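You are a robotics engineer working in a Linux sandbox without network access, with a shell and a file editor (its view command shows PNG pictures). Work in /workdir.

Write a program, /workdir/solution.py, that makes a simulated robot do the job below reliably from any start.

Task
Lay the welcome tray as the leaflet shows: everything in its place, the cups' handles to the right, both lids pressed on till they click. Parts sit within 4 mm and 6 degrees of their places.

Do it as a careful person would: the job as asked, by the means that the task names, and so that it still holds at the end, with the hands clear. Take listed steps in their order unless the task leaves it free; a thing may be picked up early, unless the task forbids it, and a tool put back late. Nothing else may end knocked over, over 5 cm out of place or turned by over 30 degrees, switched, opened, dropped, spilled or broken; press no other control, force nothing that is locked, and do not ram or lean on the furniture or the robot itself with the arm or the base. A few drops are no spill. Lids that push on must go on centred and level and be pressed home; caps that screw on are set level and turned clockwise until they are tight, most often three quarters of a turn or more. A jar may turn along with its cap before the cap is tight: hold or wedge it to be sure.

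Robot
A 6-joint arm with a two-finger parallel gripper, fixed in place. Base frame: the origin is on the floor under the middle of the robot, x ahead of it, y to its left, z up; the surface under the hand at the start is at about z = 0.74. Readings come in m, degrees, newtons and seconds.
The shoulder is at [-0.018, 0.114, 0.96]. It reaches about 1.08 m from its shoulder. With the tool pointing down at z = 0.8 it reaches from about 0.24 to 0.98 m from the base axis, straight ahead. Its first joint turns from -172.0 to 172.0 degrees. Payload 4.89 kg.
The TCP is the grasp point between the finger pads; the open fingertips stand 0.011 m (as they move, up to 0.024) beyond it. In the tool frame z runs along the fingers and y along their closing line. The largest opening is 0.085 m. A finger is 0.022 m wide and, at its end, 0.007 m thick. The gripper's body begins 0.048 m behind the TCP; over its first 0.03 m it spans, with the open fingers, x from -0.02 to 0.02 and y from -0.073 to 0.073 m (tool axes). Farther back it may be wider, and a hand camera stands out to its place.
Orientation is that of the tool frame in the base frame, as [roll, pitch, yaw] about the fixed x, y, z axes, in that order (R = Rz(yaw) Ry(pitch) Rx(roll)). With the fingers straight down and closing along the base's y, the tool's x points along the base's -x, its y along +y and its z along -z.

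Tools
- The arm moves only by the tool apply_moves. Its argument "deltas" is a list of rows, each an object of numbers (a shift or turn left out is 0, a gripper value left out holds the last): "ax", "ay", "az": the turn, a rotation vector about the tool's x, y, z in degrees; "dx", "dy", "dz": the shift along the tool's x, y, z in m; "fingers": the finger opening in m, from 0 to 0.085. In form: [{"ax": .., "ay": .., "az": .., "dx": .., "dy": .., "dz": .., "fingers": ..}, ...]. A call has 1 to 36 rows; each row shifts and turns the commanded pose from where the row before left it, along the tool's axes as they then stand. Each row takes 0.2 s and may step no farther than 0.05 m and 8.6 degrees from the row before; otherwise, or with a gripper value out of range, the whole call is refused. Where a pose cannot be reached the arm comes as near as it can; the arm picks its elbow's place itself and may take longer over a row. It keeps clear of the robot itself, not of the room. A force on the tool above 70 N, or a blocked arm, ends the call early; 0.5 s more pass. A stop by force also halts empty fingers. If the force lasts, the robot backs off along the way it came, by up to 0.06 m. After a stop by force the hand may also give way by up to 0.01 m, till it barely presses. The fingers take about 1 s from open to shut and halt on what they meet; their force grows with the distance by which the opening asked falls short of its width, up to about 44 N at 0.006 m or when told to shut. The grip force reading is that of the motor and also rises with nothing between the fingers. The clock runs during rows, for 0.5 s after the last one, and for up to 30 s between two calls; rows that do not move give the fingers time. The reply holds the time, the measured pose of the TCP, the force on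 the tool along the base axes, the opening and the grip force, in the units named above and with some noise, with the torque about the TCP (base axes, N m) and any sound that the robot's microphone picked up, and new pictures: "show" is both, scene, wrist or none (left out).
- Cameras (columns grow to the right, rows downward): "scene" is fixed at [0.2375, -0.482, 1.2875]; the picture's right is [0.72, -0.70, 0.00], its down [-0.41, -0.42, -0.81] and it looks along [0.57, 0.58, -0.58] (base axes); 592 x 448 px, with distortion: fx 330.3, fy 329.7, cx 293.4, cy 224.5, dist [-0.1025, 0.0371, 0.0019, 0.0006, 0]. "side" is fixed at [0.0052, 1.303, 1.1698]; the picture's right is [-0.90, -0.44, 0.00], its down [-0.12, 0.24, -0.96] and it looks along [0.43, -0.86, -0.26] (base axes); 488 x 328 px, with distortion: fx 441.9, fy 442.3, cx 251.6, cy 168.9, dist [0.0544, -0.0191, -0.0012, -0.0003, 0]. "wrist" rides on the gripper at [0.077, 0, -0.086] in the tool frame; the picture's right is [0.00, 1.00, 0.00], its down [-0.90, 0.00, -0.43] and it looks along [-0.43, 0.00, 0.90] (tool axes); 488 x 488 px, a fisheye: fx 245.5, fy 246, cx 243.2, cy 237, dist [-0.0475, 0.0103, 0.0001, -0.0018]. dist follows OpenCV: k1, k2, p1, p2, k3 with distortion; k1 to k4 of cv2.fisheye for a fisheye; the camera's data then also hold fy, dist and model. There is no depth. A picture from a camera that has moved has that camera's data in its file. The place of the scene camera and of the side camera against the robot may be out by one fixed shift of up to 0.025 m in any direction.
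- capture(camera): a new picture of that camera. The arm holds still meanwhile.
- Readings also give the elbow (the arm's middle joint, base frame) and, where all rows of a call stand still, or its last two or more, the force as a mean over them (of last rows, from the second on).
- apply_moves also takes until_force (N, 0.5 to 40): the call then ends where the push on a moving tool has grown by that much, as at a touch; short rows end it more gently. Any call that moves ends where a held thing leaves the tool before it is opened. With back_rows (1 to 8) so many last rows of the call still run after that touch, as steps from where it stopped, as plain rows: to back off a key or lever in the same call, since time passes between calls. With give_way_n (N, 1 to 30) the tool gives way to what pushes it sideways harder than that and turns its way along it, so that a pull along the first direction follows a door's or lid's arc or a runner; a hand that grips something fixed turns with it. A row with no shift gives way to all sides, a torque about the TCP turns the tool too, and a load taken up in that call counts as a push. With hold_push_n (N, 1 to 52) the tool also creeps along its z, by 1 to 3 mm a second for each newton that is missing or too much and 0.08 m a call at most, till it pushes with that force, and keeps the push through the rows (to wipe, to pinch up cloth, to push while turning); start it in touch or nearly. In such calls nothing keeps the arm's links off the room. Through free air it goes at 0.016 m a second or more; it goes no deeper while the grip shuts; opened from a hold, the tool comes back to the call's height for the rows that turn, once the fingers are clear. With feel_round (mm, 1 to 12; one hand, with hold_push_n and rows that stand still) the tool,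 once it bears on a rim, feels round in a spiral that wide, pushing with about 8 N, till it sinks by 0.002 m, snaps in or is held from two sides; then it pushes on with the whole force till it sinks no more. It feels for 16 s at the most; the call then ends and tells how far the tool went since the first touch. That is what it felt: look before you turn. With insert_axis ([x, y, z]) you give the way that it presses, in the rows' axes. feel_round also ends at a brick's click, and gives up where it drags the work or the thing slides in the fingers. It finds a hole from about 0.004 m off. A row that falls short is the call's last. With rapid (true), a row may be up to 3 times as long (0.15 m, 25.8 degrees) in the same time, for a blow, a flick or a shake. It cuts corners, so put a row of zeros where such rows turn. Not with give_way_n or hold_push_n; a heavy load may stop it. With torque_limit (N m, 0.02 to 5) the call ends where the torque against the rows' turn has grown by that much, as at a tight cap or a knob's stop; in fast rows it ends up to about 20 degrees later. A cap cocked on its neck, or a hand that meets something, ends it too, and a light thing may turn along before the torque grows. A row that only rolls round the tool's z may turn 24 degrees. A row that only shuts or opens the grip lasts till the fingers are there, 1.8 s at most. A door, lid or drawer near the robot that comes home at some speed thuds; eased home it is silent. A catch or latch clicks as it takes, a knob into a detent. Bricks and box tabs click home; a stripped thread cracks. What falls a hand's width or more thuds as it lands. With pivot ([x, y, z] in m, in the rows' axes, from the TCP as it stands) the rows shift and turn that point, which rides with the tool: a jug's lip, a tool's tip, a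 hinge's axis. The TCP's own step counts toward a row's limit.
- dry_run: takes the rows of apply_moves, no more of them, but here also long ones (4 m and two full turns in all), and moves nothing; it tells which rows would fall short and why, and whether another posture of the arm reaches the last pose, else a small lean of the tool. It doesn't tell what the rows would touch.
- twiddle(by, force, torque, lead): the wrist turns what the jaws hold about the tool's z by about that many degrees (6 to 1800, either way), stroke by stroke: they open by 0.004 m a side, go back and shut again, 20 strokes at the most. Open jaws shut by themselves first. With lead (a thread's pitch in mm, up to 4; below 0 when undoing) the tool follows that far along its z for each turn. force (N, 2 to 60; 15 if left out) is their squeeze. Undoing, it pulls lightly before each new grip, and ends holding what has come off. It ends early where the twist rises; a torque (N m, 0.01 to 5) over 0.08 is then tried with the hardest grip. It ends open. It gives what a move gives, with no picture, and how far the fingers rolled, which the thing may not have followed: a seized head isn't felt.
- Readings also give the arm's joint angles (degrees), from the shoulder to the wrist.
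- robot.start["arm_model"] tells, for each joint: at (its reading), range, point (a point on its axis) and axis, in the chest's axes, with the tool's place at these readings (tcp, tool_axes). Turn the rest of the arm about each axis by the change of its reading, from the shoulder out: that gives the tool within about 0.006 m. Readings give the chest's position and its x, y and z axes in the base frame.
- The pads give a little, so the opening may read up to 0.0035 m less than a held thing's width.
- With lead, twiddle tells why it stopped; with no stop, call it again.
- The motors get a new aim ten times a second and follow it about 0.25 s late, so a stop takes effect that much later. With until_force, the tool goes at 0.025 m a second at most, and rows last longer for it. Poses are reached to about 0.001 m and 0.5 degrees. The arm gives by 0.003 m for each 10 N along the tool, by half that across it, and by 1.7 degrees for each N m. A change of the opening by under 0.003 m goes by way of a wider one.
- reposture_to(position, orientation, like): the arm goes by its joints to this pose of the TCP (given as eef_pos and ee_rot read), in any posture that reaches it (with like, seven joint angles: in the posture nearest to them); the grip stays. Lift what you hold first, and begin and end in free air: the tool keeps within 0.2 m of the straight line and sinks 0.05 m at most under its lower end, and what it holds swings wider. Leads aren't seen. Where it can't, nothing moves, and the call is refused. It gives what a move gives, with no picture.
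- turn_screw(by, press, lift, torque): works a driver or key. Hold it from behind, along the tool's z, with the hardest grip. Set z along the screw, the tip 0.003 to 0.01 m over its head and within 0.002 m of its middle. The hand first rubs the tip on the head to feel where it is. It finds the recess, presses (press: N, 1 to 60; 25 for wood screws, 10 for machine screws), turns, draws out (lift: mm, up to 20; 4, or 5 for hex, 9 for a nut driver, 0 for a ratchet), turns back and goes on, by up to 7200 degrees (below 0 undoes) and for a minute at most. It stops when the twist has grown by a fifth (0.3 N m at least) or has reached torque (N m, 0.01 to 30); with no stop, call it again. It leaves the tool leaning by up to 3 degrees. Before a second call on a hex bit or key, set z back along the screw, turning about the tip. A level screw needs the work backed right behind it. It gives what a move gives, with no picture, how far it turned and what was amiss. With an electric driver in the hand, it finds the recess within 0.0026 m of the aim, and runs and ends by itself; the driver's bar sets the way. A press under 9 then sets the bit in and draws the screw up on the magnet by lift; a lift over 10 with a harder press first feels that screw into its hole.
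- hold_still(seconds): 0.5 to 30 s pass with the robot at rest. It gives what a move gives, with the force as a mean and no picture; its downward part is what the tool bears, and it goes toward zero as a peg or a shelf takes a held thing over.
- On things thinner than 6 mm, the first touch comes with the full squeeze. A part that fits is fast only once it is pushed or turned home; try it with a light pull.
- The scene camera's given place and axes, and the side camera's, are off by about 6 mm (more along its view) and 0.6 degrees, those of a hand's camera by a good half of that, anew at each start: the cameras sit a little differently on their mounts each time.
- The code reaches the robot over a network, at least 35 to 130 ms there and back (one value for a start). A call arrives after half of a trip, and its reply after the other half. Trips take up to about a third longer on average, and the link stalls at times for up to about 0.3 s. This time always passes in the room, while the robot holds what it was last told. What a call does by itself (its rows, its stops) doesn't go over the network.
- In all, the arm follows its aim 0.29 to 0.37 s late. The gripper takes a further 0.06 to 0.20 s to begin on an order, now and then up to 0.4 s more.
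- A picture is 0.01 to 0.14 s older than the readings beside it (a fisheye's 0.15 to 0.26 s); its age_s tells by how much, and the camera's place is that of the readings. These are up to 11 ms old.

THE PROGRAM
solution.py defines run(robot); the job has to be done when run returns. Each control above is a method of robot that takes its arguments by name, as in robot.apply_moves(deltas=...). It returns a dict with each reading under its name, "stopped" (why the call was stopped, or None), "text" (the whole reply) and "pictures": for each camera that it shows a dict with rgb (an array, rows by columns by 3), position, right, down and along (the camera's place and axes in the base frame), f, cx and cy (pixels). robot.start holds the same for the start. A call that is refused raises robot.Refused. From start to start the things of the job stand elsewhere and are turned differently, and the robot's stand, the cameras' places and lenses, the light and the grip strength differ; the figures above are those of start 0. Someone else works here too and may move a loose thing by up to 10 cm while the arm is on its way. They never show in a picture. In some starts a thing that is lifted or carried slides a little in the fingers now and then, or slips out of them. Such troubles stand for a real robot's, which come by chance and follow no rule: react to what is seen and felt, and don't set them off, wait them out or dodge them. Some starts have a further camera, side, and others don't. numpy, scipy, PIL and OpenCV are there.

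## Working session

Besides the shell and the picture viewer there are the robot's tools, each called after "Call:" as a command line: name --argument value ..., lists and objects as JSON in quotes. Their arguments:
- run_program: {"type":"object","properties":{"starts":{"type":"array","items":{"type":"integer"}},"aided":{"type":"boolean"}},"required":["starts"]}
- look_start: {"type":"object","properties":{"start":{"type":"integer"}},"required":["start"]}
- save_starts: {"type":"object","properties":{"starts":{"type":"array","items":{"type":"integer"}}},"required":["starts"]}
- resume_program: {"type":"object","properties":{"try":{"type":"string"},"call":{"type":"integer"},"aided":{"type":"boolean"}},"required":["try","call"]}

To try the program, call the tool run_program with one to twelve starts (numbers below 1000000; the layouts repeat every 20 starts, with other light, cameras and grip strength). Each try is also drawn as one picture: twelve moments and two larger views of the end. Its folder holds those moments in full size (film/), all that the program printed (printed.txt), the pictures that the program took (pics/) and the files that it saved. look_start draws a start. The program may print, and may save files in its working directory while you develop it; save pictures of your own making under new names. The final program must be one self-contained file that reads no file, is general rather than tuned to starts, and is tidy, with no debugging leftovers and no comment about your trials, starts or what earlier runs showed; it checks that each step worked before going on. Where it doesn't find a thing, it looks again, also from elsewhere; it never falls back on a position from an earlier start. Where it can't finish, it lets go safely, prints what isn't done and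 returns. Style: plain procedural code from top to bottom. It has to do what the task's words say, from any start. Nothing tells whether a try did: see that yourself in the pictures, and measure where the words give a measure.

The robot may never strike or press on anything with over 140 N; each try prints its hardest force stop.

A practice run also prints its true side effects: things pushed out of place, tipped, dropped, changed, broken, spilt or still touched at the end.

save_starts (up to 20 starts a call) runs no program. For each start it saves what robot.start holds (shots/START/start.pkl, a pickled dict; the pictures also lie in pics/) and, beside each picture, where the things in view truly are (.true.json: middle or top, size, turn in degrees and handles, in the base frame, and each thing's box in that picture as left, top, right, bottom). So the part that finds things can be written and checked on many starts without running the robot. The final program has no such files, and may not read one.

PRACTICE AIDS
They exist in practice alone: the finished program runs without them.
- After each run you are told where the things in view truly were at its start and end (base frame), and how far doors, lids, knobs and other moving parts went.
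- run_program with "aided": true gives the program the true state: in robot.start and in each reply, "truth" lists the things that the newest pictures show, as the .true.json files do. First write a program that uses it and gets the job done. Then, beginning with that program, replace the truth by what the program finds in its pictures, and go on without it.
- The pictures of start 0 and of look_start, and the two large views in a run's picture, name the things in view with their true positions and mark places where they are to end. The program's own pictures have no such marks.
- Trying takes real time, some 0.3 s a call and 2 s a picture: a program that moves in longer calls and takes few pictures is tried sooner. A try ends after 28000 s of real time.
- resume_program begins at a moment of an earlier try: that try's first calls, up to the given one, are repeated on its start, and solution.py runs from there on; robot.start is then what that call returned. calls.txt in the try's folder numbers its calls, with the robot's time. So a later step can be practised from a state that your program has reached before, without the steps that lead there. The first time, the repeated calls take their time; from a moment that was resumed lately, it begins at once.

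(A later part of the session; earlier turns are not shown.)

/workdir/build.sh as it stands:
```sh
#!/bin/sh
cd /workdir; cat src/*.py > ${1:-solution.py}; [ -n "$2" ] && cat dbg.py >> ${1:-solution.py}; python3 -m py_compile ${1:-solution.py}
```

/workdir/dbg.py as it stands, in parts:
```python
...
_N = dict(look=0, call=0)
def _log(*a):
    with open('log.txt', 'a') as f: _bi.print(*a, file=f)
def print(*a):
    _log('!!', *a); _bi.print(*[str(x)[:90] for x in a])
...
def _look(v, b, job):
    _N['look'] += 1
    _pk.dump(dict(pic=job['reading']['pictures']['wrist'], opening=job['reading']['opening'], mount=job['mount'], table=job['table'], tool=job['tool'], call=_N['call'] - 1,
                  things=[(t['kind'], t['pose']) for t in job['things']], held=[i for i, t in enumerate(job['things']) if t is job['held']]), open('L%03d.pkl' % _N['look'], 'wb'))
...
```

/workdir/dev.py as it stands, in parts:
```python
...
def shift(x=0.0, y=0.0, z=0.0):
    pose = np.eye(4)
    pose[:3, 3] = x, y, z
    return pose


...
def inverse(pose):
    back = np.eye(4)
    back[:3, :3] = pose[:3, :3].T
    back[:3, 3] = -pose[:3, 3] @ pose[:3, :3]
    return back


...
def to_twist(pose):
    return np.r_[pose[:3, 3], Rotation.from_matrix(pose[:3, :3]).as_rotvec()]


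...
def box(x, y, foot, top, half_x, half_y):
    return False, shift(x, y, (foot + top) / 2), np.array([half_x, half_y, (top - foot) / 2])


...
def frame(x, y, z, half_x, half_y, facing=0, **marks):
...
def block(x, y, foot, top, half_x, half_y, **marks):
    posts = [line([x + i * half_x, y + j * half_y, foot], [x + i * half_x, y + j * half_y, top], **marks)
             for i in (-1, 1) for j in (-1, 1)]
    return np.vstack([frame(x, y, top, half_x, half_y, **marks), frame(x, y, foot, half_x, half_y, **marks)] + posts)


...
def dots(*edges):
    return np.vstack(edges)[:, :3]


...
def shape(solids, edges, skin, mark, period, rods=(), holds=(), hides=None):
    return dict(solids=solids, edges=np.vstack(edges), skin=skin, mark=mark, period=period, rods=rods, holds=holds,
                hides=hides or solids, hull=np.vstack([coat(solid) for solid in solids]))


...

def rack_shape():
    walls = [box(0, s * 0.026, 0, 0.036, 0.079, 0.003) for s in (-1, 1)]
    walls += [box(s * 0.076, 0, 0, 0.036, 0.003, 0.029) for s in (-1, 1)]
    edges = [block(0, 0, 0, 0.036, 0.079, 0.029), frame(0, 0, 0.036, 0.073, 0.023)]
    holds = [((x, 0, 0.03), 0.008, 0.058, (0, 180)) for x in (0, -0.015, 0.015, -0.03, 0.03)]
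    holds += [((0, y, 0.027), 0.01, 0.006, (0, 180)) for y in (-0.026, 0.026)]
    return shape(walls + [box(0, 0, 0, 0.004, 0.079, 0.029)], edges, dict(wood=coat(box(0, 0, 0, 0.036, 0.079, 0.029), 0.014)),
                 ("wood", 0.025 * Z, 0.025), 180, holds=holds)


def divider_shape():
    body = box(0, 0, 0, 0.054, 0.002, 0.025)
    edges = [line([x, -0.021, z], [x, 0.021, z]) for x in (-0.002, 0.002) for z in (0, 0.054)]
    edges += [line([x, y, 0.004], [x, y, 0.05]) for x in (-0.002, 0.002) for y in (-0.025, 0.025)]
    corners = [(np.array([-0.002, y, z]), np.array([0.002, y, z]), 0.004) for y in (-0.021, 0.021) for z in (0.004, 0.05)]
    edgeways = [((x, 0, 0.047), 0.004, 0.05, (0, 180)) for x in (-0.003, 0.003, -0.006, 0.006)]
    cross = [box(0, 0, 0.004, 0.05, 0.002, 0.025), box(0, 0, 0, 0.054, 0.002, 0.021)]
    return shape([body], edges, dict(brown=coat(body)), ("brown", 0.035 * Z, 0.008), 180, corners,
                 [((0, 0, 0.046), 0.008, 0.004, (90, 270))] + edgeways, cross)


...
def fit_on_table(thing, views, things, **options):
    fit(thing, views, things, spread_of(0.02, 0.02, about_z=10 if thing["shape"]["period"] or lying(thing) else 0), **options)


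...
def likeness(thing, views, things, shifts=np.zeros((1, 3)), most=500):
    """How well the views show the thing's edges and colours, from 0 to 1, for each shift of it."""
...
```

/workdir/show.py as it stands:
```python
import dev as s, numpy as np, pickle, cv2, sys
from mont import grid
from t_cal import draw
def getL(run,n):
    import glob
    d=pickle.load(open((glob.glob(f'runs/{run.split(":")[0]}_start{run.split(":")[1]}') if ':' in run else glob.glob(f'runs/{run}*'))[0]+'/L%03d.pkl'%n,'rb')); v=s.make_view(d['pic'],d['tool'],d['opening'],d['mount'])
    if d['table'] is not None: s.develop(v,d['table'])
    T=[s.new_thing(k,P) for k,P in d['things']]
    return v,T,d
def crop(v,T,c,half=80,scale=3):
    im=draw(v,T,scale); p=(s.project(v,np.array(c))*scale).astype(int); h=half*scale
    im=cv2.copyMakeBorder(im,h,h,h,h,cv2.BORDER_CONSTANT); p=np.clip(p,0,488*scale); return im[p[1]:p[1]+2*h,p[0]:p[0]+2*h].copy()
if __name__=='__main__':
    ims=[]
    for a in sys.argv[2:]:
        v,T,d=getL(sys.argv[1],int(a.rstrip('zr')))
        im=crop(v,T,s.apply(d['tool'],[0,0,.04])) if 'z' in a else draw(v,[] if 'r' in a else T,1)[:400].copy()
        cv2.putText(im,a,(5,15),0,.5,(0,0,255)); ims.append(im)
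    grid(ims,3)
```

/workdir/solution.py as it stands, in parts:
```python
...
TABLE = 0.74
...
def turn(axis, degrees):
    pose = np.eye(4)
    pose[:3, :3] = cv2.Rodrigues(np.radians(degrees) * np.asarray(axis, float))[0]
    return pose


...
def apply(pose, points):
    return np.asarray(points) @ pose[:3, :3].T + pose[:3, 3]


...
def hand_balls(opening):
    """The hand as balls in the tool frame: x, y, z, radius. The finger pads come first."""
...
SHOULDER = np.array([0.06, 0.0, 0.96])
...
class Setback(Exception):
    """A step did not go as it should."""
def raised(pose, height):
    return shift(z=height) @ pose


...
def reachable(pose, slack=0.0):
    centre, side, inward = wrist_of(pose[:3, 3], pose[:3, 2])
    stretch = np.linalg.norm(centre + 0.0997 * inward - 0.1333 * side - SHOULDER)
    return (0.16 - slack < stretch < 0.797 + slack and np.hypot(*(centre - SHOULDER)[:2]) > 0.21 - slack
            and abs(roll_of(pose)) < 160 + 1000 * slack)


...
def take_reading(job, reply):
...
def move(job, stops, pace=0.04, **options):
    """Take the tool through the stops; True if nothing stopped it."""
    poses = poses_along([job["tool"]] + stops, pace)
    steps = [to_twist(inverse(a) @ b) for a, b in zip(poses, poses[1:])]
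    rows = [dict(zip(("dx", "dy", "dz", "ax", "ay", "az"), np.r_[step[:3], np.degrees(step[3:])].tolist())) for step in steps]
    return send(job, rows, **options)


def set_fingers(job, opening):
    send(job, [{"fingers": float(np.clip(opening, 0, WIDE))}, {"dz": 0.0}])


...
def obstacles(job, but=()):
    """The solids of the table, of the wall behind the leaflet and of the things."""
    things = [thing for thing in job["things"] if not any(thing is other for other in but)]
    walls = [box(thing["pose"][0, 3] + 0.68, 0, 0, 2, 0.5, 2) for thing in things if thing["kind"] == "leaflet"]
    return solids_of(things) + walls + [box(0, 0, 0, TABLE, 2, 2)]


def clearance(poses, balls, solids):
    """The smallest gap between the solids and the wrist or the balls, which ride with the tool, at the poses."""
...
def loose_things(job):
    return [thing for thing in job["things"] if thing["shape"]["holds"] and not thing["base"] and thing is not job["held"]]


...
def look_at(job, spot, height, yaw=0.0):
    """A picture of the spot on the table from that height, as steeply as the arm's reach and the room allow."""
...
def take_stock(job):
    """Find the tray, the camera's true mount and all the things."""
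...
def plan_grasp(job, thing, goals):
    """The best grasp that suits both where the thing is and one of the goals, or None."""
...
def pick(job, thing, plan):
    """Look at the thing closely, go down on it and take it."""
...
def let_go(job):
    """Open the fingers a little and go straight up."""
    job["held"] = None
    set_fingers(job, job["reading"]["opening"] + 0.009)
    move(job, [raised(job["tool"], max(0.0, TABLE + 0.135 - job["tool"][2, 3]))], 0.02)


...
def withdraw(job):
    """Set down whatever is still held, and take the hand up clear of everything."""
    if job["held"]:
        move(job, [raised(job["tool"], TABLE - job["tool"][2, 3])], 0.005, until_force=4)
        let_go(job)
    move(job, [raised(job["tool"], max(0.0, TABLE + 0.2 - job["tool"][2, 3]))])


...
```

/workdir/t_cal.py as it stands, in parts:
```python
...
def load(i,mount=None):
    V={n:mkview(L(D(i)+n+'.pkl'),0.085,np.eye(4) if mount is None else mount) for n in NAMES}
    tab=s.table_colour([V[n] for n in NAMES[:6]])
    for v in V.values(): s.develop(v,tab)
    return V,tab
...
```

View /workdir/v/a.png

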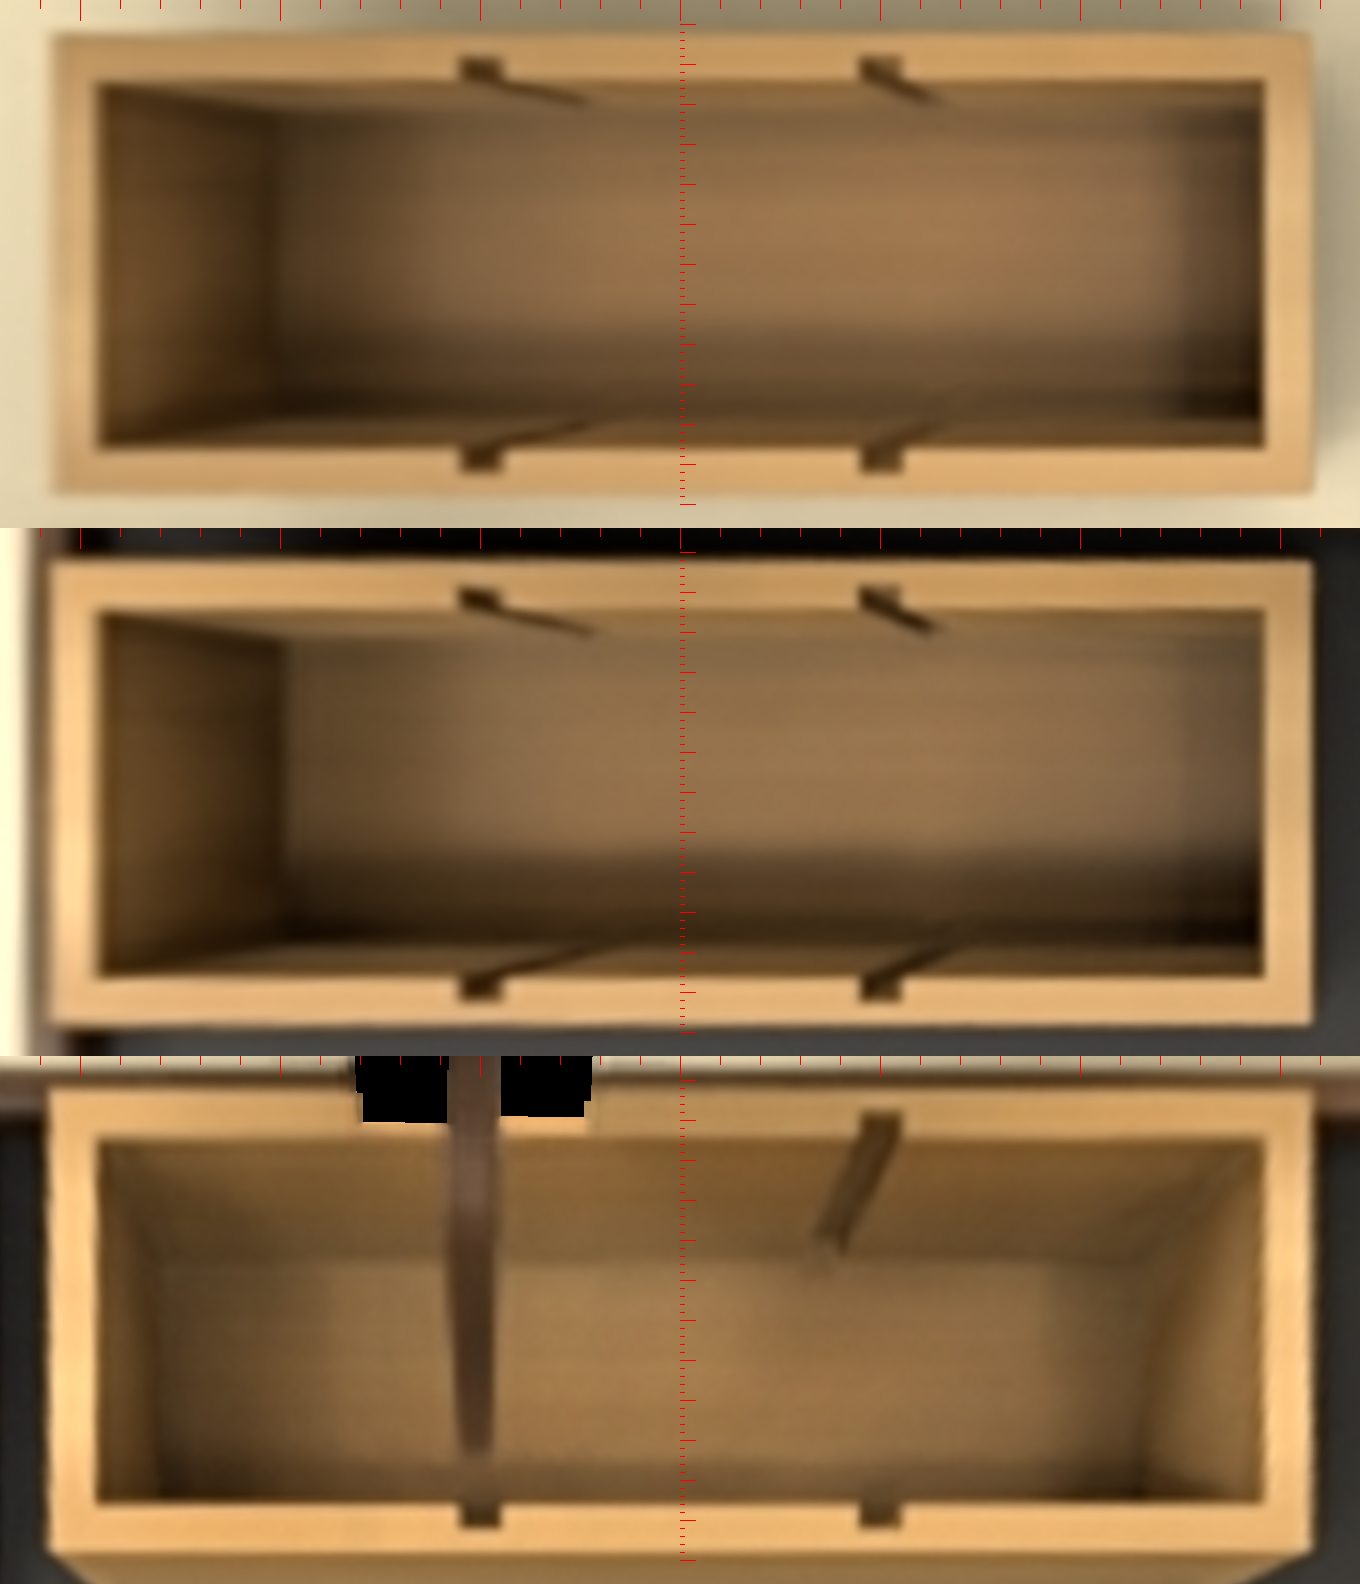

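```bash
cd /workdir; export OMP_NUM_THREADS=1 OPENBLAS_NUM_THREADS=1; cp -r src src_014; python3 -c "
import json;d=json.load(open('shots/0/pics/000_wrist.true.json'));print(json.dumps(d)[:900])"
python3 - <<'E'
s=open('src/b_models.py').read()
old=s[s.index("def rack_shape():"):s.index("def divider_shape():")]
new='''def rack_shape():
    walls = [box(0, s * 0.026, 0, 0.036, 0.079, 0.003) for s in (-1, 1)]
    walls += [box(s * 0.076, 0, 0, 0.036, 0.003, 0.029) for s in (-1, 1)]
    inner = frame(0, 0, 0.036, 0.073, 0.023)
    edges = [block(0, 0, 0, 0.036, 0.079, 0.029), inner[np.abs(np.abs(inner[:, 0]) - 0.025) > 0.003]]
    for x, y in [(x, y) for x in (-0.025, 0.025) for y in (-0.0245, 0.0245)]:
        notch = frame(x, y, 0.036, 0.0027, 0.0015, step=0.001)
        edges.append(notch[np.abs(notch[:, 1]) > 0.0231])
    skin = dots(frame(0, 0, 0.036, 0.0765, 0.0272, step=0.004), *[frame(0, 0, z, 0.079, 0.029, step=0.012) for z in (0.012, 0.026)])
    holds = [((x, 0, 0.03), 0.008, 0.058, (0, 180)) for x in (0, -0.015, 0.015, -0.03, 0.03)]
    holds += [((0, y, 0.027), 0.01, 0.006, (0, 180)) for y in (-0.026, 0.026)]
    return shape(walls + [box(0, 0, 0, 0.004, 0.079, 0.029)], edges, dict(wood=skin), ("wood", 0.025 * Z, 0.025), 180, holds=holds)


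'''
open('src/b_models.py','w').write(s.replace(old,new))
E
./build.sh dev.py; cat > t26.py <<'E'
from show import *
for st,n in [(st,12) for st in (5,8,9,10,11,12,13,14,15,16)]+[(st,15) for st in (8,9,10,11,12,13,14,16)]:
    v,T,d=getL('014:%d'%st,n); r=[t for t in T if t['kind']=='rack'][0]; P=r['pose']; out=[]
    for dx,dy in ((0,0),(0,-6),(0,6),(6,0),(-6,0)):
        r['pose']=P@s.shift(dx/1e3,dy/1e3); s.fit_on_table(r,[v],T); t=s.to_twist(s.inverse(P)@r['pose'])
        out.append('%.2f(%4.1f,%4.1f)'%(s.likeness(r,[v],T)[0],t[0]*1e3,t[1]*1e3))
    print(st,n,*out)
E
python3 t26.py
```

```text
{"time_s": 0.0, "things": [{"name": "walnut tray", "centre": [0.59, 0.099, 0.753], "size": [0.38, 0.27, 0.027], "yaw": -87.0, "tilt": 0, "foot_top_z": [0.74, 0.767], "box": [39, 213, 208, 336]}, {"name": "tea rack", "centre": [0.873, 0.454, 0.758], "size": [0.158, 0.058, 0.036], "yaw": -145.0, "tilt": 0, "foot_top_z": [0.74, 0.776], "box": [247, 342, 299, 385]}, {"name": "divider", "centre": [0.519, 0.509, 0.771], "size": [0.004, 0.05, 0.054], "yaw": -90.0, "tilt": 0, "foot_top_z": [0.744, 0.798], "box": [311, 240, 324, 275]}, {"name": "divider", "centre": [0.519, 0.461, 0.771], "size": [0.004, 0.05, 0.054], "yaw": -90.0, "tilt": 0, "foot_top_z": [0.744, 0.798], "box": [287, 240, 297, 276]}, {"name": "red tea pack", "centre": [0.514, 0.394, 0.776], "size": [0.042, 0.042, 0.072], "yaw": -165.0, "tilt": 0, "foot_top_z": [0.74, 0.812], "box": [238, 234, 270, 280]}, {"name": "green tea pack"
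5 12 0.83( 0.2,-0.0) 0.36( 0.3,-6.0) 0.47( 0.3, 5.9) 0.65( 6.3,-0.1) 0.68(-5.5,-0.1)
8 12 0.86( 0.1, 0.1) 0.38( 0.1,-5.8) 0.48( 0.1, 6.1) 0.67( 6.1, 0.1) 0.67(-5.8, 0.1)
9 12 0.82(-0.1,-0.1) 0.41(-0.0,-6.1) 0.46(-0.1, 5.8) 0.65( 6.0,-0.1) 0.65(-5.9,-0.1)
10 12 0.70( 0.1, 0.1) 0.37( 0.1,-5.9) 0.44( 0.1, 6.0) 0.54( 6.0, 0.1) 0.54(-5.4, 0.1)
11 12 0.87(-0.2, 0.1) 0.48(-0.2,-5.8) 0.44(-0.1, 6.0) 0.65( 5.9, 0.1) 0.66(-6.1, 0.1)
12 12 0.76( 0.3, 0.3) 0.39( 0.4,-5.6) 0.44( 0.4, 6.2) 0.61( 6.2, 0.3) 0.62(-5.4, 0.3)
13 12 0.82( 0.1,-0.2) 0.42( 0.2,-6.1) 0.46( 0.3, 5.7) 0.63( 6.1,-0.2) 0.62(-5.6,-0.2)
14 12 0.82(-0.1,-0.1) 0.46(-0.1,-6.0) 0.42(-0.1, 5.9) 0.65( 5.8,-0.1) 0.65(-6.2,-0.0)
15 12 0.74( 0.2, 0.2) 0.38( 0.4,-5.8) 0.45( 0.2, 6.2) 0.59( 6.0, 0.2) 0.56(-5.5, 0.2)
16 12 0.72( 0.3,-0.1) 0.37( 0.4,-6.1) 0.43( 0.5, 5.8) 0.57( 6.3,-0.2) 0.57(-5.3,-0.1)
8 15 0.83(-0.3, 0.6) 0.43(-0.3,-5.4) 0.46(-0.3, 6.6) 0.65( 5.2, 0.6) 0.64(-6.1, 0.6)
9 15 0.87(-1.4, 0.5) 0.48(-1.4,-5.6) 0.48(-1.4, 6.5) 0.71( 4.5, 0.5) 0.69(-7.3, 0.4)
10 15 0.77(-0.2,-0.2) 0.38(-0.2,-6.1) 0.44(-0.2, 5.7) 0.62( 5.3,-0.3) 0.59(-6.1,-0.2)
11 15 0.89( 0.2,-0.1) 0.44( 0.2,-6.0) 0.43( 0.2, 5.9) 0.66( 5.9, 0.0) 0.71(-5.4,-0.1)
12 15 0.82(-0.2,-0.4) 0.42(-0.2,-6.3) 0.46(-0.2, 5.6) 0.66( 5.6,-0.4) 0.64(-6.1,-0.4)
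13 15 0.80( 0.3, 0.8) 0.42( 0.3,-5.4) 0.43( 0.2, 6.8) 0.64( 6.0, 0.8) 0.62(-5.6, 0.8)
14 15 0.84( 1.0,-0.5) 0.47( 1.0,-6.6) 0.44( 1.0, 5.5) 0.65( 7.0,-0.5) 0.68(-4.6,-0.5)
16 15 0.80(-0.0,-0.2) 0.47(-0.1,-6.1) 0.47(-0.1, 5.8) 0.63( 5.5,-0.2) 0.61(-6.0,-0.3)
```

```bash
cd /workdir
sed -i "s/call=_N\['call'\] - 1,/call=_N['call'] - 1, truth=job['reading'].get('truth'),/" dbg.py
cat > harn_drop.py <<'E'


def run(robot):
    job = dict(robot=robot, things=[], held=None, mount=np.eye(4), table=None, heard=False)
    take_reading(job, robot.start)
    take_stock(job)
    rng = np.random.default_rng(int(abs(job['tray']['pose'][0, 3]) * 1e6))
    order = ['divider', 'spoon', 'lid', 'milk', 'red pack', 'coffee canister', 'cup', 'divider', 'spoon', 'lid', 'milk', 'green pack', 'sugar canister', 'rack', 'cup', 'yellow pack', 'milk']
    for kind in order:
        free = [t for t in loose_things(job) if t['kind'] == kind]
        if not free: continue
        thing = min(free, key=lambda t: np.linalg.norm(t['pose'][:3, 3] - SHOULDER))
        try:
            for k in range(3):
                plan = plan_grasp(job, thing, [thing['pose']])
                if not plan: raise Setback('no plan')
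                try:
                    pick(job, thing, plan); break
                except Setback as e:
                    _log('pick', e)
                    if 'shifted' not in str(e): raise
            home = thing['pose']
            h = rng.uniform(.035, .09)
            move(job, [raised(job['tool'], h)], 0.025)
            if kind == 'spoon': tilt = turn(X, rng.choice([-1, 1]) * rng.uniform(0, 55)) @ turn(Y, rng.uniform(-15, 15))
            elif kind == 'divider': tilt = turn(X, rng.normal(0, 5)) @ turn(Y, rng.normal(0, 8))
            else:
                a = rng.uniform(0, 6.28); tilt = turn([np.cos(a), np.sin(a), 0], rng.uniform(5, 45))
            tip = shift(z=.02); goal = job['tool'] @ tip @ tilt @ inverse(tip)
            hull = apply(job['in hand'], thing['shape']['hull'])
            for extra in (0, .01, .02, .03):
                g = raised(goal, extra)
                if reachable(g) and clearance([g], np.vstack([hand_balls(plan['opening']), np.c_[hull, 0 * hull[:, 0]]]), obstacles(job, [thing])) > .008:
                    move(job, [raised(job['tool'], extra + 1e-4), g], .02); break
            rel = thing['pose']; job['held'] = None
            set_fingers(job, job['grip'] + .012)
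        except Setback as e:
            _log('SETBACK', kind, e); job['held'] = None
            if 'slipped' not in str(e):
                thing['base'] = job['tray']; let_go(job); continue
            rel = thing['pose']
        move(job, [raised(job['tool'], max(.01, TABLE + .16 - job['tool'][2, 3]))], .03)
        thing['pose'] = home; thing['base'] = job['tray']
        first = _N['look'] + 1; spot = rel[:2, 3].copy()
        try:
            for rnd in range(2):
                seen = []
                for off in ((0, .12), (-.08, 0), (0, -.12), (.08, 0)):
                    look_at(job, spot + off, .225); seen += job['reading'].get('truth') or []
                word = dict(zip(['red pack', 'green pack', 'yellow pack', 'coffee canister', 'sugar canister'], ['red', 'green', 'yellow', 'coffee', 'sugar'])).get(kind, kind)
                seen = seen['things'] if isinstance(seen, dict) else seen
                twins_ = [apply(t['pose'], t['shape']['hull']).mean(0) for t in job['things'] if t['kind'] == kind and t is not thing]
                c = [t for t in seen if isinstance(t, dict) and word in t['name'] and all(np.linalg.norm(np.array(t['centre']) - m) > .018 for m in twins_)]
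                tr = min(c, key=lambda t: np.linalg.norm(np.array(t['centre'][:2]) - spot)) if c else None
                if tr and np.linalg.norm(np.array(tr['centre'][:2]) - spot) < .3:
                    thing['pose'] = shift(*(np.array(tr['centre']) - apply(home, thing['shape']['hull']).mean(0))[:2]) @ home
                    if np.linalg.norm(np.array(tr['centre'][:2]) - spot) > .07 and rnd == 0:
                        spot = np.array(tr['centre'][:2]); continue
                break
        except Setback as e:
            _log('SETBACK look', e)
        _log('DROP|%s|%d|%d|%d|%s|%s' % (kind, [t is thing for t in job['things']].index(True), first, _N['look'], rel.round(4).tolist(), tr))
    withdraw(job)
E
./build.sh solution.py dbg; cat harn_drop.py >> solution.py; python3 -m py_compile solution.py
```

```text
(no output)
```

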